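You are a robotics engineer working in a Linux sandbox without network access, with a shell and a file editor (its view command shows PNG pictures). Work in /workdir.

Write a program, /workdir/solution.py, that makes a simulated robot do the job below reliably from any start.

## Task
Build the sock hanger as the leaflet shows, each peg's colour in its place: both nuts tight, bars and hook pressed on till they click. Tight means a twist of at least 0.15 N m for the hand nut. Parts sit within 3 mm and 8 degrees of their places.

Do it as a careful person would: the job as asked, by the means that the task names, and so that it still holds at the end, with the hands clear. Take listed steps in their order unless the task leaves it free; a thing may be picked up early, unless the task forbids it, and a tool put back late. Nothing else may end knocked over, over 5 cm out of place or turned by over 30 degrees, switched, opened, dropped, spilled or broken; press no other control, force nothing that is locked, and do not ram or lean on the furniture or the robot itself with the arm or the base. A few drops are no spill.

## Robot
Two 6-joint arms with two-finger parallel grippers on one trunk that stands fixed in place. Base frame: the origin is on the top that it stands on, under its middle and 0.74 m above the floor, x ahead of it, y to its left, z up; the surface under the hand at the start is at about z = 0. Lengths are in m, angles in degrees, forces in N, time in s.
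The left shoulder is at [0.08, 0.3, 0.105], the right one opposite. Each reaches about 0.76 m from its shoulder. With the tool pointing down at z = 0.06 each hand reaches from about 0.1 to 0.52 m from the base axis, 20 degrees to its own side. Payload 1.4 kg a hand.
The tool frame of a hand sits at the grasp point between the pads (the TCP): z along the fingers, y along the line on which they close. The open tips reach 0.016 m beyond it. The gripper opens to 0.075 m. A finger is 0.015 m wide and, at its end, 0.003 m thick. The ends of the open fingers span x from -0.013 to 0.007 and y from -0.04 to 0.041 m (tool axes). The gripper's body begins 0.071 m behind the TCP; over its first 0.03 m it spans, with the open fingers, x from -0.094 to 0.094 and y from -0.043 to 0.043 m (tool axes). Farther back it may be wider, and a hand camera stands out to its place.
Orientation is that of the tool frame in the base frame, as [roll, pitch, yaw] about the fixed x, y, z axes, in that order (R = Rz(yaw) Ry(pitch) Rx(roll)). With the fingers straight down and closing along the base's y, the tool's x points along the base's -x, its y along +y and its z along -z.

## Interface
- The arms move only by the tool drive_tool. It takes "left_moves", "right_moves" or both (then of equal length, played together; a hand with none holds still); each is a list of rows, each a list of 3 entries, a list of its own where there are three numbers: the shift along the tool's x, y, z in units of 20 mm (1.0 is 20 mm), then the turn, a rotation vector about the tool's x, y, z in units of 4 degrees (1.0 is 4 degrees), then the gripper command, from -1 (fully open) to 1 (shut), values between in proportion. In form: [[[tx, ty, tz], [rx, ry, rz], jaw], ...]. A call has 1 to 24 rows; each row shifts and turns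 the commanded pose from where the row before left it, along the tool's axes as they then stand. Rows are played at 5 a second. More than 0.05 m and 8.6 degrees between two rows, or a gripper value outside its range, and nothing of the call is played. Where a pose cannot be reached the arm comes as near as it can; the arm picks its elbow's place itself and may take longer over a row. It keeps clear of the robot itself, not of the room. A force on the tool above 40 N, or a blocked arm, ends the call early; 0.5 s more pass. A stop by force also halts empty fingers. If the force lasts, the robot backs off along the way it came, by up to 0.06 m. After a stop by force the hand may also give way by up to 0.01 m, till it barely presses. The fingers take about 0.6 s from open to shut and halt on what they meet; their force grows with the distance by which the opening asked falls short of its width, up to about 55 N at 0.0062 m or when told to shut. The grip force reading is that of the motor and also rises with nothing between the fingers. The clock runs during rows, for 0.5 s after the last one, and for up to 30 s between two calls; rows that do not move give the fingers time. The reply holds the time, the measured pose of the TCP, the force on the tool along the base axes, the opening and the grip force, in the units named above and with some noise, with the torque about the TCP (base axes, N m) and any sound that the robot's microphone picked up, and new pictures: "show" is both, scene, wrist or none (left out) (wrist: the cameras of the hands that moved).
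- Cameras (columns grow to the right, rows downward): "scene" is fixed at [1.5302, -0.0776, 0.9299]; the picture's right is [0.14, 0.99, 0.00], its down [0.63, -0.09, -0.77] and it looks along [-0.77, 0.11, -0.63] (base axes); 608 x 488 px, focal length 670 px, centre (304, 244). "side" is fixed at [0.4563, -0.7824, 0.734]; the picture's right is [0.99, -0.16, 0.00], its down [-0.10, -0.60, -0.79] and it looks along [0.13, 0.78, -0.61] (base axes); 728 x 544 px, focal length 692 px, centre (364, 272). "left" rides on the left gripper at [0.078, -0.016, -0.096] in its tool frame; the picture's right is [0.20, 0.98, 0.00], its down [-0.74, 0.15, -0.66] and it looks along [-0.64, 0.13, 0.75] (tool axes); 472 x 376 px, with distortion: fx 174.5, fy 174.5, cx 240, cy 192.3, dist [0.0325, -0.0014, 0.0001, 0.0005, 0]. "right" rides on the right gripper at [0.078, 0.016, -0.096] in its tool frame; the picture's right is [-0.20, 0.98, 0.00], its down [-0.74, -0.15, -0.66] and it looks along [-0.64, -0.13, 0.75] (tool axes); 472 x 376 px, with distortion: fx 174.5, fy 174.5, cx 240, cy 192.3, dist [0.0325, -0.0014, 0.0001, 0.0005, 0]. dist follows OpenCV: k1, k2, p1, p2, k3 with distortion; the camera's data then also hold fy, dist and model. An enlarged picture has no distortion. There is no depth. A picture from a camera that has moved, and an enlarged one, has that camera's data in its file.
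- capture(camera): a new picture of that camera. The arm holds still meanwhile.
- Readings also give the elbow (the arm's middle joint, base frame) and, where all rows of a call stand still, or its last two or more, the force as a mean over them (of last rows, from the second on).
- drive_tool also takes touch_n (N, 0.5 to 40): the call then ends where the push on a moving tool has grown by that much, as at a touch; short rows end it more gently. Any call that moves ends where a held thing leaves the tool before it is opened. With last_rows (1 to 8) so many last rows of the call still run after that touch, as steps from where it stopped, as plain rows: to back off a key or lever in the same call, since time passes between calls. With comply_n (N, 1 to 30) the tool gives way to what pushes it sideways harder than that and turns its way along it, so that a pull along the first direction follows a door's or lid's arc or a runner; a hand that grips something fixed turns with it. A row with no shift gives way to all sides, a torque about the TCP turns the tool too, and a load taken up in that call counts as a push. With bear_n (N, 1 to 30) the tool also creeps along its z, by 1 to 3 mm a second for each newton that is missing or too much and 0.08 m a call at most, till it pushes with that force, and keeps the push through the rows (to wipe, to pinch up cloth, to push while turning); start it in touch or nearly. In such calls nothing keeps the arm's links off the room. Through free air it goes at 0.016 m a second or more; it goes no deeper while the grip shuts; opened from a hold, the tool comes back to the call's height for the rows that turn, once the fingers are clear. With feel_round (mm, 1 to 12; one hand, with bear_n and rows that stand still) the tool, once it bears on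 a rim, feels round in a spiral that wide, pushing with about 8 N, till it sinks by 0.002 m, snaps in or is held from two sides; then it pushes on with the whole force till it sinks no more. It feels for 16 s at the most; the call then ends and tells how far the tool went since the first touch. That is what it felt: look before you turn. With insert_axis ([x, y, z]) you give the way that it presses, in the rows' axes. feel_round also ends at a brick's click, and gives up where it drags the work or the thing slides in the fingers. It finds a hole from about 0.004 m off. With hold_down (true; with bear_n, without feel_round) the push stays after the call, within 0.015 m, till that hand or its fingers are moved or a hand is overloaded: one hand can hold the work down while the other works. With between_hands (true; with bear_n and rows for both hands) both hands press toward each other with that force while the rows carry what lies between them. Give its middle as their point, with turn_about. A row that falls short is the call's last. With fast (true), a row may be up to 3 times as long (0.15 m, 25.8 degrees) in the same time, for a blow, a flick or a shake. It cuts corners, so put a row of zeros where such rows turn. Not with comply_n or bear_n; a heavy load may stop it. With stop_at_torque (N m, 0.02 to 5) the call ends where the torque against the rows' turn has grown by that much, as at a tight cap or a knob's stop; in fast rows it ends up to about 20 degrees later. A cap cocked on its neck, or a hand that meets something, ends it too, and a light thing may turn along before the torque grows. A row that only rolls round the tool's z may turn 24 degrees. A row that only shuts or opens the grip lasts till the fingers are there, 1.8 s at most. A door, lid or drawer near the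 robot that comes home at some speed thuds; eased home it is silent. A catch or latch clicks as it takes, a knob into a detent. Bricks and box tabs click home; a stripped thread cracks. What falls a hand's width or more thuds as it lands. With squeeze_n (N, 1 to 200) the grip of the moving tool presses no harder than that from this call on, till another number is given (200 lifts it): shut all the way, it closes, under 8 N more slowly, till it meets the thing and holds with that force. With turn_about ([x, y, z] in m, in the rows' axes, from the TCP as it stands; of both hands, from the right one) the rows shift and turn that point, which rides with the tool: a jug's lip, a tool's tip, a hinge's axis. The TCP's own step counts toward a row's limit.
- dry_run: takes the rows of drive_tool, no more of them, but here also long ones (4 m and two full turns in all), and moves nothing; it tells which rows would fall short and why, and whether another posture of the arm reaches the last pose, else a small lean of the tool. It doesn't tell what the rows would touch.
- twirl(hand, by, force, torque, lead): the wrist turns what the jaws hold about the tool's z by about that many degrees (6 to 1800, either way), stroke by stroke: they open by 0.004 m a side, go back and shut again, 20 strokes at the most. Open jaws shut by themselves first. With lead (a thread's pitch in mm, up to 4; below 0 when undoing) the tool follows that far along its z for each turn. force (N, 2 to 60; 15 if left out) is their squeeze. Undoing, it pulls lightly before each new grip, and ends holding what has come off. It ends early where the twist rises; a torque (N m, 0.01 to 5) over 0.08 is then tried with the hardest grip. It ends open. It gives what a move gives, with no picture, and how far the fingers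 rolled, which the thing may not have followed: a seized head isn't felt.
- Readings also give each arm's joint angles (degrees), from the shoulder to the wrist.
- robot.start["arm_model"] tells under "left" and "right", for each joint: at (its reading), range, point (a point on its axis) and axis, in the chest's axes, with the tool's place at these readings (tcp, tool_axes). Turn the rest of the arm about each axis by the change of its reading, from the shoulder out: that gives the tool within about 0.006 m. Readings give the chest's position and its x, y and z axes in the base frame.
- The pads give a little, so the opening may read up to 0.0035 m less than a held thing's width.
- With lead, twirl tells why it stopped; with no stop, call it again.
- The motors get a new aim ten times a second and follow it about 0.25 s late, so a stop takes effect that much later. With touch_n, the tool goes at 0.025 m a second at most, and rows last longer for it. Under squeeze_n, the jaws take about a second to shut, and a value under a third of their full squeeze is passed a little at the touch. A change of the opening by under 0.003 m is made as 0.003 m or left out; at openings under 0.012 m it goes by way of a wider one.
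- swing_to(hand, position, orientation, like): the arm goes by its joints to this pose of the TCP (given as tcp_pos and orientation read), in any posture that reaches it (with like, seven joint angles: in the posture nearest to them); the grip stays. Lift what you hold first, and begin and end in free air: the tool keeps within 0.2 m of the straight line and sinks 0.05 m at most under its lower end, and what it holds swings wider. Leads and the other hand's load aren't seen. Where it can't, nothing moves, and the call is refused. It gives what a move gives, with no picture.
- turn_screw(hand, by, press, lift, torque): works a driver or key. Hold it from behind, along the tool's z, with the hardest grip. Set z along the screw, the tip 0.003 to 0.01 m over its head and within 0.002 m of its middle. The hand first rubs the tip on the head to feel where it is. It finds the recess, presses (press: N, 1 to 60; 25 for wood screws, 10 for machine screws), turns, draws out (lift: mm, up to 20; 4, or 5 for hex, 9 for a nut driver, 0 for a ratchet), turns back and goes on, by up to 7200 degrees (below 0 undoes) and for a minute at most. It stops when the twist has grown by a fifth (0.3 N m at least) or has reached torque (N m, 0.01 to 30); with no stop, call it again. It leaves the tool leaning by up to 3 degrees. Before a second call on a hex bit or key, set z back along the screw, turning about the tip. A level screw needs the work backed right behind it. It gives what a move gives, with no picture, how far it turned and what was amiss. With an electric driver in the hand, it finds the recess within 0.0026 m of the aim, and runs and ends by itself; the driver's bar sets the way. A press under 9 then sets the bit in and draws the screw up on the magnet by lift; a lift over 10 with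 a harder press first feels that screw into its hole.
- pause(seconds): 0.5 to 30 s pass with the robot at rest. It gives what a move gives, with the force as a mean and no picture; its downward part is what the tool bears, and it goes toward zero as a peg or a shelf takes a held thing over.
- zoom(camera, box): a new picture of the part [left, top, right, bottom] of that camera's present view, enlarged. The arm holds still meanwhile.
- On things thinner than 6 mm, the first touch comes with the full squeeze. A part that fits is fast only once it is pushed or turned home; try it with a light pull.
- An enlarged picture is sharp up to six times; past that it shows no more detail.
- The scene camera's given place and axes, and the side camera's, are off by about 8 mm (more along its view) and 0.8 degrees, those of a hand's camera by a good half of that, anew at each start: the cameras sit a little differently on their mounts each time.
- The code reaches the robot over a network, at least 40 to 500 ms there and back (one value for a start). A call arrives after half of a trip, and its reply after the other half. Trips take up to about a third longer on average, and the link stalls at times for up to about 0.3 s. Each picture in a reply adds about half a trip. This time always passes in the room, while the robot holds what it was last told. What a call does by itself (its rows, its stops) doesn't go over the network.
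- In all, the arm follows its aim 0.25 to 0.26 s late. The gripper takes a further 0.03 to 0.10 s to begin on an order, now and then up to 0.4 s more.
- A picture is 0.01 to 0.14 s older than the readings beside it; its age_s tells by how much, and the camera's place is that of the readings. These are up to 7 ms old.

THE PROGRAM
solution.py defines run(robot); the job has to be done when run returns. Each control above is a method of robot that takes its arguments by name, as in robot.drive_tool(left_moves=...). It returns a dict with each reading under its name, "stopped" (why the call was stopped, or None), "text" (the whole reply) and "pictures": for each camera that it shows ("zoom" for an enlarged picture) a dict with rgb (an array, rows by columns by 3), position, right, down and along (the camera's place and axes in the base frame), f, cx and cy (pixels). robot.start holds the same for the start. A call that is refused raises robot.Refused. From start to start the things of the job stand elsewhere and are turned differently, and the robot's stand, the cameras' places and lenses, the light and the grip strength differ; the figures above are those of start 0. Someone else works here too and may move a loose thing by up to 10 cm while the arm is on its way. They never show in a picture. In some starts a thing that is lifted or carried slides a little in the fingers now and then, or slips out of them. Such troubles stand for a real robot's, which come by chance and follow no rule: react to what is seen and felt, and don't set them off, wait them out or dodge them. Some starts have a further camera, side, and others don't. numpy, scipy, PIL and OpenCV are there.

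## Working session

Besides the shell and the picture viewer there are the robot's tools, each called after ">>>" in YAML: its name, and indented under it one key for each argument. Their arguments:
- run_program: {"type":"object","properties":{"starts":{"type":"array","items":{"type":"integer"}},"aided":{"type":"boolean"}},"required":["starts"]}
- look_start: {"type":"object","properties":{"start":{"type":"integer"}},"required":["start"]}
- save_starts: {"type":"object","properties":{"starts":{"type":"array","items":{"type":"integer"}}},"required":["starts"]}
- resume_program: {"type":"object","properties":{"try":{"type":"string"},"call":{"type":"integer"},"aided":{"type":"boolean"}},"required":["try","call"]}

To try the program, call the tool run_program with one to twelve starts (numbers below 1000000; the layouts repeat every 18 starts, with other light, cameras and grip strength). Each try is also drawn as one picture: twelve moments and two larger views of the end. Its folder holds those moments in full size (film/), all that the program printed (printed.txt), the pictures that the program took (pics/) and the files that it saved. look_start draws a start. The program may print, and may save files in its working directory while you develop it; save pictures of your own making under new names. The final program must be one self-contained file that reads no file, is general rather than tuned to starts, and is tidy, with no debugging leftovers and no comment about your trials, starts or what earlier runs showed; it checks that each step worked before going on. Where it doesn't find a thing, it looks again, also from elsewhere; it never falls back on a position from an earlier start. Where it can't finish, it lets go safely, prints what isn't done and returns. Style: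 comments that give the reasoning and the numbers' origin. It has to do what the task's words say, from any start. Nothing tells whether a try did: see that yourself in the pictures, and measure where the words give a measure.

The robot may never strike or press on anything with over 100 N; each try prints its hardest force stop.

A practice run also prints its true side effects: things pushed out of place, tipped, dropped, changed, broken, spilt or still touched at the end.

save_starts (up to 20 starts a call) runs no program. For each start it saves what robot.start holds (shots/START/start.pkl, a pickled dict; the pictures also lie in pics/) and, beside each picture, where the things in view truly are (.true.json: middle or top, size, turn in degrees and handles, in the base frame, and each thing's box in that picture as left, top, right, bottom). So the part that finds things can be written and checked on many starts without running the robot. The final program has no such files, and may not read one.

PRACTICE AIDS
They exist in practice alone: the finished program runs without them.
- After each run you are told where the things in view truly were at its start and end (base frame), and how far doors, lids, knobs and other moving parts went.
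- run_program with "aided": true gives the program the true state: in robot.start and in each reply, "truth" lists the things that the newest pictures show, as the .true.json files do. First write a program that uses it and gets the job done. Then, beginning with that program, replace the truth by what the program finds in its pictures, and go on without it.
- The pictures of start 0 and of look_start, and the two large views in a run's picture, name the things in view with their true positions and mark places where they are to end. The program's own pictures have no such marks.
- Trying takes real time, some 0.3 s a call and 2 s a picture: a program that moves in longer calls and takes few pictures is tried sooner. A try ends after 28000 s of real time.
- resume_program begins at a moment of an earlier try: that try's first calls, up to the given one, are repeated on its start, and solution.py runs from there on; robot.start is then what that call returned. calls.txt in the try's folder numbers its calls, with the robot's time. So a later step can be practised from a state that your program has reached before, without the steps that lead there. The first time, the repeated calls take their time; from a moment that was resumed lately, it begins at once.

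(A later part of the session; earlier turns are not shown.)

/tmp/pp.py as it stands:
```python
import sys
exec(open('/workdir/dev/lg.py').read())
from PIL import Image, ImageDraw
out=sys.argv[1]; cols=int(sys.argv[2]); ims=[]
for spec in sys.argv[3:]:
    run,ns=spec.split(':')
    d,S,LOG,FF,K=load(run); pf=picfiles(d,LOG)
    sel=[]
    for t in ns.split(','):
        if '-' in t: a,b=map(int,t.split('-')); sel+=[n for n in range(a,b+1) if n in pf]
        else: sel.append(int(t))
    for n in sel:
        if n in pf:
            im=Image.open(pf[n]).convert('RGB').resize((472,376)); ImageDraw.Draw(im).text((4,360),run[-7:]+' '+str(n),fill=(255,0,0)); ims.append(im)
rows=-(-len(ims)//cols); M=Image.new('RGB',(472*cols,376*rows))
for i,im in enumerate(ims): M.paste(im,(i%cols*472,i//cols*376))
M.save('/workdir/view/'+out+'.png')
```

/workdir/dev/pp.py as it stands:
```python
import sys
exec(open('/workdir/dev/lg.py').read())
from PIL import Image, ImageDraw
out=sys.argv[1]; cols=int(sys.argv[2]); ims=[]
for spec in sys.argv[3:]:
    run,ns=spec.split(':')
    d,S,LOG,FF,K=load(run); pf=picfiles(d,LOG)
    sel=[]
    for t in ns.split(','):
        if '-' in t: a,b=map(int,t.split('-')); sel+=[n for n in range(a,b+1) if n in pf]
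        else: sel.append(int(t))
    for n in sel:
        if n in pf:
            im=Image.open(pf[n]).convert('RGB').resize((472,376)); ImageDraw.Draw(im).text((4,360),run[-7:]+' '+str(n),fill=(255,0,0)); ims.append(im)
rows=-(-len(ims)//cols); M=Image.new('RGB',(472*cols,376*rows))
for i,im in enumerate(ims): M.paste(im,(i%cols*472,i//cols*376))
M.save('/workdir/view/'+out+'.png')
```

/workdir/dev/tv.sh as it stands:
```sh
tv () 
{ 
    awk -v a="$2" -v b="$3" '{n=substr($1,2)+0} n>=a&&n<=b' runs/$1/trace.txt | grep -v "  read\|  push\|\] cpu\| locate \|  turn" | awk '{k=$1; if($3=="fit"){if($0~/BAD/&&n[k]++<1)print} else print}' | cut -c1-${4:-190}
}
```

```bash
cd /workdir && . dev/tv.sh && awk '{n=substr($1,2)+0} n>=960' runs/044_start3/trace.txt | grep -v "  read\|  push\|\] cpu" | cut -c1-200 | awk '{k=$1; if($3=="fit"){if(n[k]++<2)print} else print}' | tail -50; echo; tv 044_start3 20 75 200 | grep -i "leaflet"; echo ---15; grep "tray \[" runs/044_start15/trace.txt | cut -c1-100; grep TROUBLE runs/044_start15/trace.txt; echo ---1;  grep "TROUBLE\|stopped" runs/044_start1/trace.txt | cut -c1-200; echo ---17; grep "TROUBLE" runs/044_start17/trace.txt
```

```text
[962 1312s] fit 290 0.85/683 right:1.0,0.2 cam:0.4,0.0 red:0.8,0.5(0.90/99) spine:0.4,0.3(0.90/108) cpu0.2
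[962 1312s]   peck 11 seen [  0.97   0.78 -12.37] [ 0.62 -0.5  -0.19] base [-0.16  0.07 -0.32 -0.19 -0.06  0.17]
[963 1314s]   down [ 0.45 -0.22  5.76 -0.14  0.08 -0.08] [ 0.9 -0.4  1.3]
[967 1317s] fit 291 0.91/922 right:1.0,0.1 cam:0.7,0.0 red:0.9,0.2(0.91/120) spine:0.2,0.1(0.92/76) cpu0.2
[967 1317s] red [ 0.8  -0.33  0.25 -0.17  0.12 -0.09] spine [-1.02 -0.19  0.06  0.57  0.11  0.21]
[967 1317s] plan red 3.4 278 [('left', [-272.0, 92.0, 76.0], (44, 89), 88), ('left', [-171.0, -1.0, 92.0], (45, 89), 55)]
[971 1325s] fit 292 0.88/703 left:0.9,0.0 cam:1.7,0.1 red:0.4,0.9(0.92/73) cpu0.1
[973 1327s] fit 293 0.87/256 left:0.7,0.2 cpu0.1
[974 1328s]   grip [ 0.8  -0.33 -0.06]
[976 1332s]   lift 0.018 [-0.36 -0.47 16.47] [-0.09  0.09  0.11] [ 0.   1.  -2.8]
[977 1333s]   lift 0.036 [ 0.39 -0.45 34.65] [-0.02  0.06  0.07] [-1.1 -0.2 -1.6]
[982 1338s] fit 294 0.86/1471 left:1.7,0.3 cam:1.0,0.0 red:0.7,0.6(0.93/135) spine:0.5,0.7(0.93/103) cpu0.3
[985 1340s] fit 295 0.86/1426 left:0.3,0.1 cam:0.7,0.0 red:0.4,0.4(0.95/135) spine:0.1,0.0(0.91/90) cpu0.2
[985 1340s]   over [0.22 0.13 5.98] aside [0. 0.] roll 1.3 crook 56
[988 1342s] fit 296 0.81/792 left:0.6,0.2 cam:0.8,0.0 red:0.4,0.3(0.92/106) spine:0.5,0.0(0.80/89) cpu0.3
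[988 1342s]   peck 7 seen [ 0.66  1.09 -8.63] [ 0.31  0.25 -0.1 ] base [-0.28  0.08 -0.4  -0.02  0.03  0.  ]
[989 1344s]   down [ 0.92 -0.11  7.73  0.07 -0.41 -0.12] [ 0.9 -1.6  1.3]
[993 1347s] fit 297 0.88/1563 left:0.4,0.2 cam:1.3,0.0 red:0.8,1.1(0.81/97) spine:0.2,0.1(0.75/102) cpu0.3
[993 1347s] red [ 0.72  0.34 -0.28 -1.05  0.4  -0.19] spine [-0.61 -0.41  0.22  1.24 -0.04  0.27]
[993 1347s] checkpoint red
[996 1350s] fit 298 0.91/2236 cam:0.4,0.0 cam:1.4,0.0 spine:0.8,0.4(0.94/107) cpu0.4
[998 1350s] fit 299 0.78/50 nut:0.4,0.8(0.78/50) cpu0.1
[998 1350s] fit 300 0.94/136 bar:0.4,2.5(0.94/136) cpu0.0
[998 1350s] strays []
[998 1350s] checkpoint over
[998 1350s] plan leaflet 2.4 60 [('left', [-757.0, 181.0, 0.0], (71, 68), 100), ('left', [-59.0, -158.0, 0.0], (71, 8), 49)]
[1002 1356s] fit 316 0.76/841 BAD[0.83, 0.79, 0.03] left:0.7,0.1 cam:1.7,0.0 cam:0.2,0.0 leaflet:1.8,0.8(0.68/429) cpu0.2
[1006 1359s] fit 317 0.53/817 BAD[0.6, 0.53, 0.08] x5 left:4.1,0.9 cam:0.1,0.0 cam:0.1,0.0 leaflet:0.7,7.7(0.21/403) cpu0.7
[1008 1359s] fit 318 0.92/2002 tray:0.1,0.0(0.93/899) cpu0.5
[1008 1359s] tray [ 0.01  0.06 -0.    0.   -0.   -0.02]
[1008 1359s] fit 319 0.53/817 BAD[0.61, 0.52, 0.08] x5 left:3.7,0.8 cam:0.1,0.0 cam:0.1,0.0 leaflet:0.9,7.8(0.21/403) cpu0.7
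[1009 1359s] fit 320 0.55/864 x5 left:14.1,6.1 cam:0.1,0.0 cam:0.1,0.0 leaflet:2.5,6.8(0.28/450) cpu0.7
[1009 1359s] leaflet [-755.02  188.82    0.     -0.     -0.     49.33]
[1009 1359s] TROUBLE the leaflet is not where it was
[1013 1366s] fit 321 0.93/141 leaflet:12.0,13.0(0.93/141) cpu0.0
[1013 1366s] fit 322 0.93/141 leaflet:11.7,12.9(0.93/141) cpu0.0
[1013 1366s] leaflet 0.9290780141843972
[1013 1366s] Traceback (most recent call last):

[31 32s] plan leaflet 2.1 34 [('left', [-63.0, -166.0, -0.0], (66, 11), 50), ('left', [-745.0, 182.0, -0.0], (66, 71), 89)]
[35 58s] leaflet [ -63.46 -166.21    0.      0.      0.     -3.32]
[41 66s] leaflet [ -57.66 -160.15   35.21    0.6    -0.54   -2.91]
[45 79s] leaflet [-706.99  206.19   70.65    0.98   -5.69   55.72]
[53 88s] fit 131 0.87/959 BAD[0.93, 0.9, 0.16] left:1.9,0.6 cam:0.6,0.0 cam:3.3,0.0 leaflet:18.4,8.6(0.80/411) cpu0.2
[57 91s] fit 132 0.87/958 BAD[0.94, 0.9, 0.16] x5 left:1.8,0.6 cam:0.6,0.0 cam:3.5,0.0 leaflet:18.4,8.6(0.81/410) cpu1.1
[59 91s] fit 134 0.87/959 BAD[0.95, 0.9, 0.16] x5 left:1.4,0.5 cam:0.7,0.0 cam:3.5,0.0 leaflet:19.2,8.6(0.80/411) cpu0.9
[60 91s] leaflet [-758.44  194.78    0.     -0.     -0.     47.4 ]
[60 91s] plan leaflet 2.5 28 [('left', [-760.0, 193.0, 0.0], (61, 66), 93), ('left', [-744.0, 183.0, 0.0], (61, 75), 91)]
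[64 98s] fit 136 0.85/886 BAD[0.91, 0.88, 0.17] x5 left:6.7,2.3 cam:0.6,0.0 cam:2.0,0.0 leaflet:0.2,0.1(0.79/402) cpu0.9
[68 102s] fit 137 0.85/886 BAD[0.91, 0.89, 0.17] x5 left:6.8,2.4 cam:0.6,0.0 cam:2.0,0.0 leaflet:0.2,0.1(0.79/402) cpu0.9
[70 102s] fit 139 0.85/885 BAD[0.91, 0.9, 0.18] x5 left:5.1,1.5 cam:0.9,0.0 cam:2.0,0.0 leaflet:0.9,0.1(0.79/401) cpu0.9
[71 102s] leaflet [-759.26  194.48    0.     -0.01   -0.     47.24]
---15
[246 303s] tray [ 0.05 -1.02 -0.    0.    0.01 -0.11]
[276 336s] tray [-0.15 -0.16 -0.    0.   -0.   -0.01]
[311 369s] tray [ 0.11 -0.29 -0.    0.   -0.01  0.05]
[554 793s] tray [ 0.22 -1.11  0.    0.   -0.01 -0.3 ]
[692 1074s] tray [-1.29 -0.84 -0.    0.   -0.   -0.14]
[834 1243s] tray [-26.01   4.46   0.    -0.01   0.01   1.62]
[1037 1494s] tray [ 0.12  0.17 -0.   -0.    0.01  0.  ]
---1
[42 80s] STOPPED drive_tool stopped in row 6 (left hand): the held thing left the tool; the commanded pose is now the measured one
[42 80s] TROUBLE the leaflet slipped from the fingers
[130 216s] STOPPED drive_tool stopped in row 4 (right hand): the held thing left the tool; the commanded pose is now the measured one
[130 216s] TROUBLE the bar slipped from the fingers
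[409 541s]   turn 15 53 0.0199 [-0.12 -0.1   0.13] None ['stopped']
[413 549s]   turn 15 53 0.0207 [-0.06  0.    0.1 ] None ['stopped']
[417 557s]   turn 15 53 0.0211 [ 0.01 -0.1   0.12] None ['stopped']
[421 565s]   turn 15 53 0.0215 [-0.03 -0.19  0.07] None ['stopped']
[429 578s]   turn 15 54 0.0215 [-0.01 -0.11  0.1 ] None ['stopped']
[434 587s]   turn 15 53 0.0203 [ 0.   -0.01  0.1 ] None ['stopped']
[442 599s]   turn 15 53 0.0199 [ 0.   -0.01  0.07] None ['stopped']
[448 610s]   turn 15 53 0.0211 [ 0.02 -0.13  0.07] None ['stopped']
[452 618s]   turn 15 53 0.0215 [-0.07 -0.08  0.12] None ['stopped']
[456 626s]   turn 15 53 0.0215 [-0.07 -0.03  0.13] None ['stopped']
[461 635s]   turn 15 54 0.0211 [-0.01  0.    0.12] None ['stopped']
[465 644s]   turn 15 53 0.0199 [-0.02 -0.14  0.14] None ['stopped']
[469 652s]   turn 15 53 0.0203 [0.03 0.03 0.09] None ['stopped']
[473 660s]   turn 15 53 0.0211 [-0.09 -0.06  0.15] None ['stopped']
[480 672s]   turn 15 53 0.0215 [-0.09 -0.06  0.12] None ['stopped']
[485 681s]   turn 15 54 0.0215 [-0.05 -0.01  0.05] None ['stopped']
[489 689s]   turn 15 53 0.0207 [-0.02  0.09  0.04] None ['stopped']
[493 697s]   turn 15 53 0.0199 [ 0.01 -0.05  0.08] None ['stopped']
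[497 706s]   turn 15 54 0.0207 [0.05 0.12 0.08] None ['stopped']
[501 714s]   turn 15 54 0.0215 [ 0.   -0.01  0.08] None ['stopped']
[510 727s]   turn 15 54 0.0215 [-0.08 -0.02  0.11] None ['stopped']
[515 737s]   turn 15 54 0.0211 [ 0.03 -0.05  0.09] None ['stopped']
[519 745s]   turn 15 53 0.0203 [ 0.01 -0.06  0.09] None ['stopped']
[523 754s]   turn 15 54 0.0203 [-0.04  0.05  0.05] None ['stopped']
[527 762s]   turn 15 53 0.0211 [-0.07  0.    0.08] None ['stopped']
[532 771s]   turn 15 54 0.0211 [0.01 0.05 0.09] None ['stopped']
[538 782s]   turn 15 53 0.0211 [0.05 0.03 0.09] None ['stopped']
[543 791s]   turn 15 54 0.0207 [0.05 0.01 0.06] None ['stopped']
[547 800s]   turn 15 54 0.0199 [0.08 0.06 0.02] None ['stopped']
[551 808s]   turn 15 53 0.0207 [-0.06  0.08  0.09] None ['stopped']
[556 817s]   turn 15 54 0.0211 [0.   0.07 0.08] None ['stopped']
[560 825s]   turn 15 54 0.0215 [-0.03  0.12  0.03] None ['stopped']
[565 834s]   turn 15 54 0.0211 [ 0.01 -0.06  0.11] None ['stopped']
[569 843s]   turn 15 54 0.0199 [ 0.02 -0.06  0.12] None ['stopped']
[574 852s]   turn 15 53 0.0199 [0.07 0.15 0.05] None ['stopped']
[579 861s]   turn 15 53 0.0199 [-0.02  0.11  0.07] None ['stopped']
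[583 870s]   turn 15 53 0.0207 [-0.01 -0.06  0.1 ] None ['stopped']
[588 879s]   turn 15 53 0.0211 [-0.06  0.04  0.07] None ['stopped']
[592 889s]   turn 40 53 0.0211 [-0.02  0.01  0.07] None ['stopped']
[598 899s]   turn 40 53 0.0207 [-0.02 -0.11  0.05] None ['stopped']
[604 910s]   turn 40 53 0.0195 [-0.01  0.12  0.17] None ['stopped']
[609 919s] STOPPED drive_tool stopped in row 6 (right hand): the torque grew by the amount asked; the commanded pose is now the measured one
[609 919s]   turn 40 19 0.0195 [0.14 0.11 0.  ] stopped in row 6 (right hand): the torque grew by the amount asked; the commanded pose is now the measured one ['stopped', 'stopped in row 6 (right hand
[619 932s] STOPPED drive_tool stopped in row 7 (right hand): the torque grew by the amount asked; the commanded pose is now the measured one
[619 932s]   turn 40 25 0.0195 [ 0.13  0.13 -0.03] stopped in row 7 (right hand): the torque grew by the amount asked; the commanded pose is now the measured one ['stopped', 'stopped in row 7 (right h
[656 986s]   turn 15 120 0.0215 [-0.1  -0.04  0.09] None ['stopped']
[660 999s]   turn 15 120 0.0203 [ 0.01 -0.05  0.03] None ['stopped']
[667 1014s]   turn 15 120 0.0211 [ 0.07 -0.04  0.03] None ['stopped']
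[671 1026s]   turn 15 120 0.0215 [-0.01 -0.05  0.09] None ['stopped']
[675 1038s]   turn 15 120 0.0199 [-0.04 -0.05  0.07] None ['stopped']
[682 1052s]   turn 15 120 0.0215 [ 0.   -0.08  0.09] None ['stopped']
[686 1065s]   turn 15 120 0.0211 [ 0.04 -0.06  0.05] None ['stopped']
[690 1077s]   turn 15 120 0.0199 [-0.07 -0.02  0.07] None ['stopped']
[695 1091s]   turn 15 120 0.0211 [-0.02 -0.07  0.12] None ['stopped']
[699 1103s]   turn 15 120 0.0211 [ 0.01 -0.02  0.1 ] None ['stopped']
[704 1116s]   turn 15 119 0.0199 [0.15 0.08 0.03] None ['stopped']
[708 1128s]   turn 15 120 0.0211 [-0.06 -0.04  0.06] None ['stopped']
[712 1140s]   turn 15 120 0.0211 [-0.02 -0.01  0.07] None ['stopped']
[718 1155s]   turn 15 120 0.0199 [-0.07 -0.11  0.1 ] None ['stopped']
[723 1168s]   turn 15 120 0.0215 [ 0.   -0.05  0.05] None ['stopped']
[730 1184s]   turn 15 120 0.0207 [ 0.04 -0.02  0.02] None ['stopped']
[734 1196s]   turn 15 120 0.0203 [-0.02 -0.05  0.04] None ['stopped']
[738 1208s]   turn 15 120 0.0215 [ 0.06 -0.02  0.06] None ['stopped']
[742 1221s] STOPPED drive_tool stopped in row 9 (left hand): the torque grew by the amount asked; the commanded pose is now the measured one
[742 1221s]   turn 40 37 0.0195 [ 0.12  0.13 -0.07] stopped in row 9 (left hand): the torque grew by the amount asked; the commanded pose is now the measured one ['stopped', 'stopped in row 9 (left ha
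[748 1229s] STOPPED drive_tool stopped in row 3 (left hand): the torque grew by the amount asked; the commanded pose is now the measured one
[748 1229s]   turn 40 3 0.0203 [ 0.   -0.03  0.03] stopped in row 3 (left hand): the torque grew by the amount asked; the commanded pose is now the measured one ['stopped', 'stopped in row 3 (left han
[1009 1560s] STOPPED drive_tool stopped in row 3 (right hand): the held thing left the tool; the commanded pose is now the measured one
[1009 1560s] TROUBLE the red slipped from the fingers
---17
[296 362s] TROUBLE the bar is not where it was
```

```bash
cd /workdir && python3 dev/pp.py m66 4 044_start3:51-53 044_start3:999-1002 044_start3:1009-1013; awk '{n=substr($1,2)+0} n>=71&&n<=100' runs/044_start3/trace.txt | grep -v "  read\|  push\|\] cpu" | cut -c1-200 | head -20
```

```text
[71 102s] fit 140 0.91/931 x5 left:23.3,4.9 cam:0.9,0.0 cam:2.1,0.0 leaflet:0.9,0.2(0.92/447) cpu0.9
[71 102s] leaflet [-759.26  194.48    0.     -0.01   -0.     47.24]
[77 112s] fit 141 0.92/738 x5 left:12.9,2.5 cam:0.3,0.0 cam:3.3,0.0 leaflet:5.8,0.8(0.95/316) cpu1.2
[77 112s] leaflet [-740.91  180.23   25.03   -1.42   -1.48   49.18]
[80 116s] fit 142 0.91/736 left:4.2,1.1 cam:1.0,0.0 cam:2.2,0.0 leaflet:2.8,0.5(0.91/327) cpu0.3
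[80 116s] leaflet [-736.9   185.92   64.35    0.24   -0.89   55.95]
[88 125s] fit 143 0.89/952 left:2.5,0.8 cam:2.7,0.0 cam:0.5,0.0 leaflet:11.8,0.2(0.86/401) cpu0.2
[88 125s] leaflet [-754.06  186.49    0.     -0.     -0.     56.16]
[88 125s] checkpoint parked
[88 125s] plan nut 0.9 173 [('left', [-31.0, 100.0, 8.0], (38, 10), 63), ('left', [0.0, -100.0, 8.0], (38, 0), 67)]
[91 132s] fit 144 0.82/599 x5 left:22.1,2.2 cam:3.7,0.1 nut:0.5,0.3(0.82/82) cpu0.9
[93 135s] fit 145 0.81/245 left:4.2,0.7 cpu0.1
[95 137s]   grip [-0.05  0.25  0.69]
```

View /workdir/view/m66.png

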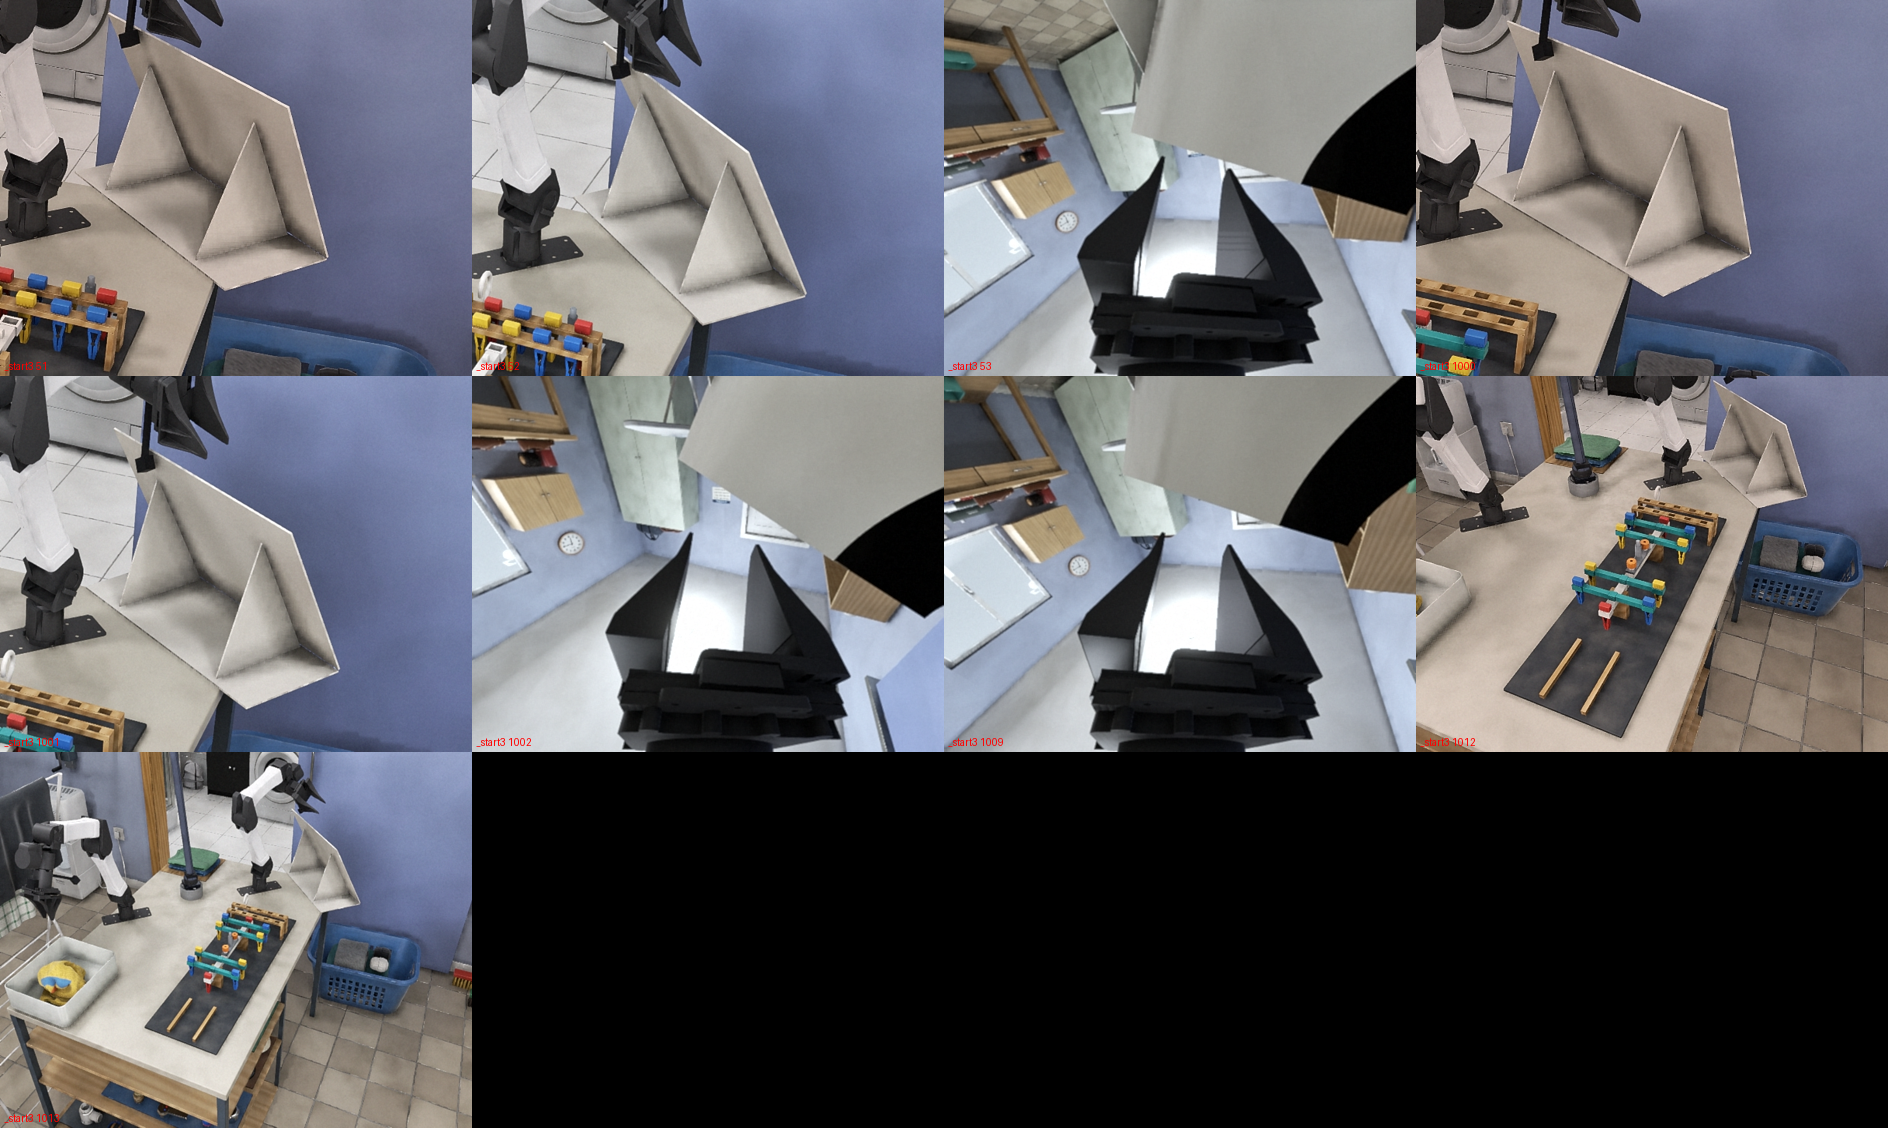

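```bash
cd /workdir && for s in 0 1 2 5 8 9 10 13 14 15 17; do echo "== $s: $(ls runs/044_start$s/pics/000_* | grep -c side)"; grep " fit .*left:.*leaflet:\|\] leaflet \[" runs/044_start$s/trace.txt | awk '{if($3=="fit"){printf "%s %s ", $1, $5; for(i=6;i<NF;i++) if($i!~/^cam/) printf "%s ", $i; printf "\n"}}' | sed 's/(.*//; s/leaflet/L/' | tr '\n' '|' | cut -c1-620; echo; done
```

```text
== 0: 2
[35 0.94/1674 left:4.3,1.0 L:1.1,0.1|[40 0.92/1596 left:0.8,0.2 L:0.6,0.5|[45 0.86/522 left:11.2,0.8 L:10.0,2.3|[53 0.90/875 left:7.2,0.8 L:3.4,0.4|

== 1: 2
[35 0.95/1216 left:4.0,0.7 L:1.3,0.0|[41 0.94/1035 left:1.6,0.2 L:1.9,0.5|[51 0.96/1207 left:1.9,0.4 L:0.0,0.1|[56 0.95/1055 left:0.5,0.1 L:2.7,0.8|[61 0.87/606 left:3.4,0.6 L:7.8,1.5|[69 0.89/855 left:2.8,0.4 L:4.4,0.1|[1087 0.89/673 left:2.0,0.5 L:1.4,0.2|[1094 0.87/544 left:2.3,0.4 L:7.5,1.5|[1099 0.95/1186 left:2.6,0.4 L:8.1,1.7|[1107 0.95/1583 left:2.0,0.4 L:3.2,0.3|

== 2: 2
[35 0.95/1481 left:2.9,0.6 L:0.3,0.1|[42 0.94/1284 left:1.5,0.2 L:2.3,0.3|[47 0.93/853 left:4.0,0.3 L:5.4,1.1|[55 0.93/1022 left:3.1,0.7 L:10.7,0.5|[944 0.90/876 left:2.5,0.5 L:1.7,0.2|[950 0.91/777 left:2.3,0.5 L:4.1,1.3|[955 0.92/1492 left:1.9,0.3 L:2.9,1.0|[963 0.94/1754 left:1.8,0.3 L:3.0,0.1|

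== 5: 2
[35 0.93/1777 left:4.0,0.6 L:1.1,0.3|[40 0.91/1758 left:0.7,0.0 L:0.8,0.3|[45 0.90/697 left:1.6,0.5 L:4.5,0.8|[53 0.92/892 left:0.2,0.5 L:2.2,0.7|[927 0.93/846 left:2.9,0.8 L:1.6,0.0|[932 0.91/682 left:1.8,0.3 L:7.6,1.5|[937 0.93/1951 left:2.9,0.3 L:7.5,1.8|[945 0.94/2017 left:2.0,0.3 L:1.3,0.1|

== 8: 2
[35 0.93/1582 left:4.8,0.8 L:2.4,0.3|[41 0.92/1532 left:2.6,0.3 L:6.5,1.3|[46 0.92/832 left:3.3,1.3 L:11.1,2.1|[54 0.94/1063 left:1.2,0.4 L:4.7,0.6|[940 0.92/998 left:2.1,0.5 L:1.0,0.0|[946 0.92/811 left:2.5,0.4 L:6.8,1.6|[951 0.90/1591 left:1.1,0.2 L:7.8,1.4|[959 0.92/1761 left:1.8,0.3 L:3.0,0.4|

== 9: 2
[35 0.93/1493 left:5.3,0.6 L:0.4,0.2|[42 0.92/1386 left:5.5,0.5 L:4.6,0.8|[46 0.94/817 left:2.1,0.6 L:13.3,2.6|[54 0.91/1031 left:6.8,1.1 L:14.5,0.5|[930 0.84/920 left:4.2,0.3 L:2.5,0.0|[937 0.86/746 left:2.8,0.5 L:8.7,1.3|[941 0.89/1683 left:1.2,0.2 L:4.0,1.2|[949 0.91/1824 left:2.0,0.4 L:6.0,0.4|

== 10: 2
[35 0.92/1568 left:4.1,0.5 L:1.4,0.1|[42 0.93/1440 left:2.6,0.4 L:2.2,0.4|[47 0.89/672 left:2.7,0.8 L:5.3,1.3|[55 0.90/864 left:0.5,0.7 L:3.3,0.4|[948 0.91/715 left:3.5,0.8 L:1.1,0.1|[954 0.84/581 left:1.1,0.2 L:5.8,1.1|[958 0.93/1652 left:0.4,0.1 L:5.5,1.3|[966 0.95/1896 left:2.2,0.5 L:2.7,0.3|

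== 13: 2
[38 0.95/1507 left:2.6,0.6 L:1.1,0.1|[44 0.95/1411 left:3.4,0.5 L:3.6,0.7|[49 0.93/728 left:4.2,0.8 L:12.0,2.1|[57 0.91/966 left:6.2,0.5 L:9.9,0.3|[993 0.90/851 left:5.5,1.0 L:1.7,0.2|[1000 0.91/696 left:2.5,0.4 L:8.7,1.2|[1004 0.94/1686 left:0.9,0.2 L:5.9,1.4|[1012 0.94/1864 left:1.7,0.2 L:4.0,0.6|

== 14: 2
[35 0.85/1165 left:7.0,0.7 L:1.1,0.1|[41 0.83/994 left:2.2,0.2 L:1.7,0.2|[46 0.88/973 left:2.6,0.3 L:4.4,0.9|[54 0.83/1069 left:0.6,1.1 L:9.7,0.1|[933 0.81/1243 left:0.8,0.8 L:2.1,0.1|[940 0.87/1078 left:1.5,0.2 L:5.0,1.4|[945 0.77/1152 left:3.3,0.3 L:4.2,1.5|[953 0.82/1368 left:4.6,0.8 L:1.9,0.3|

== 15: 2
[39 0.95/1576 left:1.9,0.4 L:0.4,0.0|[45 0.94/1437 left:3.8,0.4 L:4.5,0.8|[50 0.90/654 left:0.8,0.3 L:8.1,1.6|[58 0.90/830 left:5.0,0.6 L:11.8,0.3|[971 0.92/781 left:2.3,0.5 L:0.8,0.0|[978 0.95/633 left:1.8,0.3 L:5.1,0.7|[983 0.94/1782 left:0.5,0.2 L:3.5,0.8|[991 0.96/1956 left:1.7,0.3 L:3.3,0.1|

== 17: 2
[38 0.90/1557 left:0.8,0.3 L:0.9,0.1|[44 0.91/1397 left:2.7,0.3 L:3.1,0.5|[49 0.91/934 left:6.0,1.1 L:13.5,2.4|[57 0.89/1186 left:4.4,1.1 L:7.9,0.4|[1017 0.89/1114 left:3.1,0.6 L:3.8,0.0|[1024 0.93/936 left:1.6,0.3 L:7.6,1.2|[1029 0.91/1657 left:0.4,0.1 L:3.9,1.6|[1037 0.91/1844 left:2.3,0.2 L:3.7,0.1|
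```

```bash
cd /workdir && cat src/60_arm.py
```

```text
# ---------------------------------------------------------------- the arms

class Trouble(Exception):
    """A step did not work out."""


class Camera:
    def __init__(self, name, picture, frame):
        self.name, self.frame = name, frame
        self.f, self.centre = picture['f'], np.array([picture['cx'], picture['cy']])
        self.size = np.array(np.shape(picture['rgb'])[1::-1])

    def box_round(self, points):
        """The part of the picture that holds these points, in the picture's own shape."""
        local = apply(inv(self.frame.world()), points)
        pixels = np.clip(self.centre + self.f * local[:, :2] / np.maximum(local[:, 2:], 0.01), 0, self.size)
        half = self.size / 2 * np.clip(np.max(np.ptp(pixels, axis=0) / self.size), 1 / 6, 1)
        middle = np.clip((pixels.min(0) + pixels.max(0)) / 2, half, self.size - half)
        return [int(round(v)) for v in (*(middle - half), *(middle + half))]


class Arm:
    """Joint vectors come in three kinds: as aimed (`aim`), as read (`q`), and as they truly are.
    Friction parts the first two; offsets, sag and play part the last two."""

    STIFFNESS = np.array([80, 80, 80, 10, 10, 10])  # N m a radian, from pressing on the mat
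    MASSES = np.array([1.3, 0.85, 0.8, 0.8])  # kg, rough: the three links and the hand
    # How far a joint's aim is ahead of it, when it comes to rest going back and going forth.
    LAG = np.array([[-0.25, -1.3, -0.7, -0.64, -0.37, -0.25], [0.25, 0.75, 0.42, 0.22, 0.31, 0.25]]) * DEG
    BAND = (LAG[1] - LAG[0]) / 2
    SCATTER = np.array([0.1, 0.13, 0.4, 0.38, 0.1, 0.1]) * DEG  # how much that differs from move to move
    BASE, OFFSET, SAG, SLACK, PLAY = (slice(i, i + 6) for i in range(0, 30, 6))
    SLACK_SIZE = np.array([0.135, 0.01, 0.01, 0.01, 0.06, 0.05]) * DEG  # weight takes it up in the middle joints
    PLAY_SIZE = np.array([0.1, 0.15, 0.2, 0.3, 0.25, 0.25]) * DEG
    ERROR_SIZES = np.r_[np.array([14, 8, 4]) * MM, np.array([0.4, 0.5, 1]) * DEG, np.array([0.5, 0.7, 0.7, 3, 1.8, 2.8]) * DEG,
                        np.array([0.01, 0.1, 0.15, 0.8, 0.8, 0.8]) * DEG, 0.5 * SLACK_SIZE, PLAY_SIZE]

    def __init__(self, robot, side):
        start, self.robot, self.side = robot.start, robot, side
        self.kin = Kinematics(start['arm_model'][side], start['chest position'])
        if side == 'right':
            self.kin.low[0] = -48 * DEG  # any farther, the hand is past the table's edge, among things that aren't mapped
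        self.errors, self.slack = np.zeros(30), np.zeros(6)
        self.errors[self.SLACK] = self.SLACK_SIZE
        self.errors[self.SAG] = np.array([0, 0.1, 0.15, 0.6, 0.6, 0.6]) * DEG
        self.lag, self.lag_var = self.LAG.copy(), np.tile(0.3 * self.BAND, (2, 1)) ** 2

        self.hand = Frame(self.tool_reading(start), name=side)
        self.told_mount = inv(self.hand.T) @ camera_pose(start['pictures'][side])
        self.camera = Camera(side, start['pictures'][side], Frame(self.told_mount.copy(), spread(5, 0.5), self.hand))
        self.palm = Frame(np.eye(4), None, self.hand, palm_shape(self.told_mount), 'palm')
        self.palm_skin = self.palm.shape.skin(16 * MM)
        self.extremes = np.concatenate([self.palm.shape.solids[0].corners[4:], self.palm.shape.solids[-1].corners[::2]])
        self.fingers = [Frame(np.eye(4), None, self.hand, FINGER_SHAPES[s], 'finger') for s in (-1, 1)]
        self.links = [Frame(np.eye(4), shape=shape, name='link') for shape in LINK_SHAPES]
        self.foot = Frame(shift(*self.kin.base), shape=FOOT_SHAPE, name='foot')
        self.aim, self.jaw, self.load, self.held = None, -1.0, None, 0.0
        self.bear()

        # The hand is degrees off its reading; yet pointing down straight ahead, its tips are off by millimetres only.
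        self.q = self.seen_at = self.kin.joints(self.hand.T) * (0, 1, 1, 1, 0, 0)
        cov, rates = np.diag(self.ERROR_SIZES ** 2), self.error_rates()[:3]
        self.cov = self.first_cov = cov - cov @ rates.T @ np.linalg.solve(rates @ cov @ rates.T + (7 * MM) ** 2 * np.eye(3), rates @ cov)
        self.strayed = 0.0
        self.read(start)

    def bodies(self):
        return [self.palm] + self.fingers + self.links

    # --- where the hand truly is

    def bear(self, force=(0, 0, 0), point=(0, 0, 0)):
        """From now on the joints are aimed so as to stand a force (base axes) at a point of the tool."""
        self.outer = np.array(force, float), np.array(point, float)

    def outer_torques(self, q):
        force, point = self.outer
        return force @ self.kin.jacobian(q, apply(self.kin.tool(q), point))[:3]

    def strength(self, q, point):
        """How hard a point of the tool can press down. A joint that is aimed 23 degrees past its place
        counts as blocked, and the robot stops at 40 N, which its reading reaches some newtons early."""
        levers = self.kin.jacobian(q, apply(self.kin.tool(q), point))[2]
        return min(34.0, 20 * DEG / np.abs(levers / self.STIFFNESS).max())

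    def torques(self, q):
        T, points, axes = self.kin.chain(q)
        centres = np.r_[(points[1:4] + points[2:5]) / 2, [apply(T, (-0.035, 0, -0.1))]]
        weights = np.einsum('jk,jmk->jm', axes, np.cross(centres - points[:, None], -9.81 * UP)) * self.MASSES
        return np.sum(weights * (np.arange(4) >= np.array([0, 0, 1, 2, 3, 3])[:, None]), 1) + self.outer_torques(q)

    def bend(self, q, way=0):
        """True joints less read ones. In its gear's slack a joint lags the way that it last went."""
        return (self.errors[self.OFFSET] + self.errors[self.PLAY] + self.errors[self.SAG] * self.torques(q)
                - self.errors[self.SLACK] * np.where(way, way, self.slack))

    def base(self):
        return step_pose(shift(*self.kin.base), self.errors[self.BASE]) @ shift(*-self.kin.base)

    def joints(self, tools=None):
        """True joints for true tool poses (the present one if left out)."""
        return self.kin.joints(inv(self.base()) @ (self.hand.T if tools is None else tools))

    def reading_for(self, true, way=0):
        return true - self.bend(true - self.bend(self.q), way)

    def error_rates(self):
        """How the hand moves, along its own axes, with each of the errors."""
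        true = self.q + self.bend(self.q)
        T, J = self.kin.tool(true), self.kin.jacobian(true)
        base = np.eye(6)
        base[:3, 3:] = np.cross(np.eye(3), T[:3, 3] - self.kin.base).T
        return np.kron(np.eye(2), T[:3, :3].T) @ np.c_[base, J, J * self.torques(self.q), -J * self.slack, J]

    def set_joints(self, q):
        # What the other errors leave over holds for some 20 degrees round the posture of the last look.
        strayed = max(self.strayed, np.abs(q - self.seen_at).max())
        scale = np.ones(30)
        scale[self.PLAY] = kept = math.exp((self.strayed - strayed) / (20 * DEG))
        moved = np.abs(q - self.q).max() > 0.1 * DEG
        self.errors, self.cov, self.strayed = self.errors * scale, self.cov * np.outer(scale, scale), strayed
        self.cov[self.PLAY, self.PLAY] += np.diag(self.PLAY_SIZE ** 2) * (1 - kept ** 2 + 0.04 * moved)
        self.slack = np.clip(self.slack + (q - self.q) / self.SLACK_SIZE, -1, 1)
        self.q = q
        self.place()

    def place(self):
        T, points, axes = self.kin.chain(self.q + self.bend(self.q))
        H = self.error_rates()
        self.hand.T, self.hand.cov = self.base() @ T, H @ self.cov @ H.T + spread(0.05, 0.02)
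        for link, a, b in zip(self.links, points[1:], points[2:]):
            link.T = self.base() @ pose(np.c_[np.cross(axes[1], unit(b - a)), axes[1], unit(b - a)], a)

    def learn_place(self, before, cov):
        """Takes a fitted pose of the hand (it was thought at `before`) into the errors."""
        gain = self.cov @ self.error_rates().T @ np.linalg.inv(self.hand.cov)
        fitted = self.hand.T
        self.cov = self.cov - gain @ (self.hand.cov - cov) @ gain.T
        self.errors = self.errors + gain @ pose_step(before, fitted)
        self.place()
        self.errors[self.PLAY] += np.nan_to_num(self.joints(fitted) - self.joints())
        self.seen_at, self.strayed = self.q, 0.0
        self.place()

    def trust(self, cov):
        self.cov = cov
        self.place()

    def tool_reading(self, reply):
        angles = Rotation.from_euler('xyz', reply[self.side + '_orientation'], degrees=True)
        return pose(angles.as_matrix(), reply[self.side + '_tcp_pos'])

    def read(self, reply):
        # The tool's pose is told ten times finer than the joint angles are.
        q = self.kin.joints(self.tool_reading(reply))
        told = self.kin.from_reading(reply[self.side + '_joint angles'])
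        self.set_joints(q if np.all(np.abs(q - told) < 0.5 * DEG) else told)
        self.width, self.force = reply[self.side + '_grip_width'], np.array(reply[self.side + '_wrist_force'])
        self.torque = np.array(reply[self.side + '_wrist_torque'])
        for finger, side in zip(self.fingers, (-1, 1)):
            finger.T = shift(y=side * self.width / 2)

    # --- the arm as an obstacle

    def skin(self, opening):
        return np.concatenate([self.palm_skin] + [FINGER_SKINS[s] + (0, s * opening / 2, 0) for s in (-1, 1)])

    def layout(self, joints):
        """Tool poses, and points along the links, for a batch of true joints."""
        tools, points, _ = self.kin.chain(joints)
        parts = np.linspace(0, 1, 6)[:, None, None, None]
        along = points[:, 1:4] + parts * (points[:, 2:5] - points[:, 1:4])
        return self.base() @ tools, apply(self.base(), np.moveaxis(along, 0, 1).reshape(len(tools), -1, 3))

    # --- moving

    def raised(self, T, height):
        """A tool pose lifted by the shoulder alone. Unlike a straight lift, this is never out of reach."""
        out, base = unit((apply(T, -TCP_FROM_WRIST) - self.kin.base) * (1, 1, 0)), shift(*self.kin.base)
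        return base @ pose(rot_exp(np.cross(out, UP) * height / (out @ (T[:3, 3] - self.kin.base)))) @ inv(base) @ T

    def hover(self, T):
        """Where the open fingers are clear of what they hold at T; a finger that is underneath has to be drawn out."""
        return T @ shift(z=-0.03) if abs(T[2, 1]) > 0.45 else self.raised(T @ shift(z=-0.008), 0.022)

    def aim_for(self, q, way=0):
        """The aim that brings the readings to q, for joints that come moving this way (-1, 0 or 1)."""
        back, forth = self.lag
        return q + (back + forth + way * (forth - back)) / 2 - self.outer_torques(q) / self.STIFFNESS

    def learn_lag(self, before, way):
        """Each joint that was sent one way shows how far it trails that way (a Kalman filter for each)."""
        self.lag_var += min(1.0, 0.003 + np.abs(self.q - before).max() / (60 * DEG)) * (0.15 * self.BAND) ** 2
        if self.aim is not None:
            gain = self.lag_var / (self.lag_var + self.SCATTER ** 2) * (np.array([[-1], [1]]) == way)
            miss = np.clip(self.aim - self.aim_for(self.q, way), -3 * self.SCATTER, 3 * self.SCATTER)
            self.lag = np.clip(self.lag + gain * miss, self.LAG - self.BAND, self.LAG + self.BAND)
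            self.lag_var *= 1 - gain

    def swing(self, aim):
        """Sets the joints' aim outright, whatever it was before."""
        T = self.kin.tool(aim)
        reply = self.robot.swing_to(hand=self.side, position=T[:3, 3].tolist(), like=self.kin.to_reading(aim),
                                    orientation=Rotation.from_matrix(T[:3, :3]).as_euler('xyz', degrees=True).tolist())
        self.aim = aim
        return self.took(reply)

    def regain_aim(self):
        """Rows start from the aim, so a lost one is set anew; failing that, it is close to the readings."""
        if self.aim is None:
            with contextlib.suppress(self.robot.Refused):
                self.swing(self.aim_for(self.q))
        if self.aim is None:
            self.aim = self.aim_for(self.q)

    def took(self, reply):
        self.read(reply)
        if reply['stopped'] or any(key.startswith(self.side + ' hand out of reach') for key in reply):
            self.aim = None  # the robot has changed the aim, and doesn't tell to what
        if self.load is not None and ('left the tool' in str(reply['stopped']) or self.width < min(2 * MM, self.held - MM)):
            part, self.load = self.load, None
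            part.T, part.parent = part.world(), ROOM
            self.bear()
            raise Trouble(f'the {part.name} slipped from the fingers')
        return reply

    def nudge(self, T, free=True):
        """One step to a tool pose, each joint aimed past its mark by what friction holds back.
        A joint that is right already is aimed at its place, where friction keeps it."""
        true = self.joints(T)
        if self.kin.margin(true) < -6 * DEG:
            raise Trouble(f'out of the {self.side} arm\'s reach')
        before, step = self.q, self.reading_for(true) - self.q
        way = np.sign(step) * (np.abs(step) > 0.3 * self.SCATTER)
        try:
            reply = self.swing(self.aim_for(self.reading_for(true, way), way))
        except self.robot.Refused as refusal:
            raise Trouble(f'the {self.side} arm would not move ({refusal})')
        self.learn_lag(before, way * free)
        return reply

    def settle(self, T, within=1.5 * MM, tries=6):
        """Nudges till the TCP is this close to a pose along each axis; every step scatters a little."""
        for _ in range(tries):
            turn = np.linalg.norm(pose_step(self.hand.T, T)[3:])
            if np.all(np.abs(T[:3, 3] - self.hand.T[:3, 3]) < within) and turn < 1.5 * DEG:
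                break
            self.nudge(T)

    def play(self, aims, **options):
        """Plays joint aims as rows; an aim that is the present one holds still."""
        self.regain_aim()
        aims = list(aims)
        while True:
            tools = self.kin.tool(np.array([self.aim] + aims))
            steps = [np.round(pose_step(a, b), 9) for a, b in zip(tools, tools[1:])]
            long = [np.linalg.norm(s[:3]) > 0.049 or np.linalg.norm(s[3:]) > 8.5 * DEG for s in steps]
            if not any(long):
                break
            i = long.index(True)
            aims.insert(i, (([self.aim] + aims)[i] + aims[i]) / 2)
        rows = [[(s[:3] / 0.02).tolist(), (s[3:] / (4 * DEG)).tolist(), float(self.jaw)] for s in steps]
        for first in range(0, len(rows), 24):
            try:
                reply = self.robot.drive_tool(**{self.side + '_moves': rows[first:first + 24]}, **options)
            except self.robot.Refused as refusal:
                raise Trouble(f'the {self.side} arm would not move ({refusal})')
            self.aim = aims[:first + 24][-1]
            self.took(reply)
            if self.aim is None:
                break
        return reply

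    def follow(self, path, pace=1.0, free=True, **options):
        """Goes along a dense path of true joints, easing in and out."""
        tools = self.kin.tool(path)
        steps = np.array([pose_step(a, b) for a, b in zip(tools, tools[1:])])
        cost = np.maximum(np.linalg.norm(steps[:, :3], axis=1) / 0.038, np.linalg.norm(steps[:, 3:], axis=1) / (6.5 * DEG))
        done = np.r_[0, np.cumsum(np.maximum(cost, np.abs(np.diff(path, axis=0)).max(1) / (9 * DEG)) + 1e-9)] / pace
        count = 2
        while True:
            speed = np.minimum(1, np.minimum(0.45 * np.arange(1, count + 1), 0.3 * np.arange(count, 0, -1)))
            if speed.sum() >= done[-1]:
                break
            count += 1
        marks = np.cumsum(speed) / speed.sum() * done[-1]
        before, way, aims = self.q, np.zeros(6), []
        stuck = before
        for true in np.transpose([np.interp(marks, done, column) for column in path.T]):
            want = self.reading_for(true)
            way = np.where(np.abs(want - stuck) > 0.15 * DEG, np.sign(want - stuck), way)
            stuck = np.where(np.abs(want - stuck) > 0.15 * DEG, want, stuck)
            aims.append(np.clip(self.aim_for(self.reading_for(true, way), way), self.kin.low, self.kin.high))
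        reply = self.play(aims, **options)
        self.slack = np.where(way, way, self.slack)
        self.place()
        self.learn_lag(before, way * free)
        return reply

    def line(self, A, B):
        """True joints along the straight way between two tool poses."""
        step = pose_step(A, B)
        count = int(max(np.linalg.norm(step[:3]) / 0.012, np.linalg.norm(step[3:]) / (3 * DEG))) + 2
        return self.joints(np.array([step_pose(A, part * step) for part in np.linspace(0, 1, count)]))

    def slide(self, T, pace=0.6, **options):
        path = self.line(self.hand.T, T)
        if self.kin.margin(path).min() < -6 * DEG:
            raise Trouble(f'out of the {self.side} arm\'s reach')
        return self.follow(path, pace, **options)

    def set_jaws(self, opening, squeeze=None):
        self.jaw = float(np.clip(1 - 2 * opening / FULL_OPENING, -1, 1))
        self.regain_aim()
        return self.play([self.aim], **({'squeeze_n': squeeze} if squeeze else {}))
```

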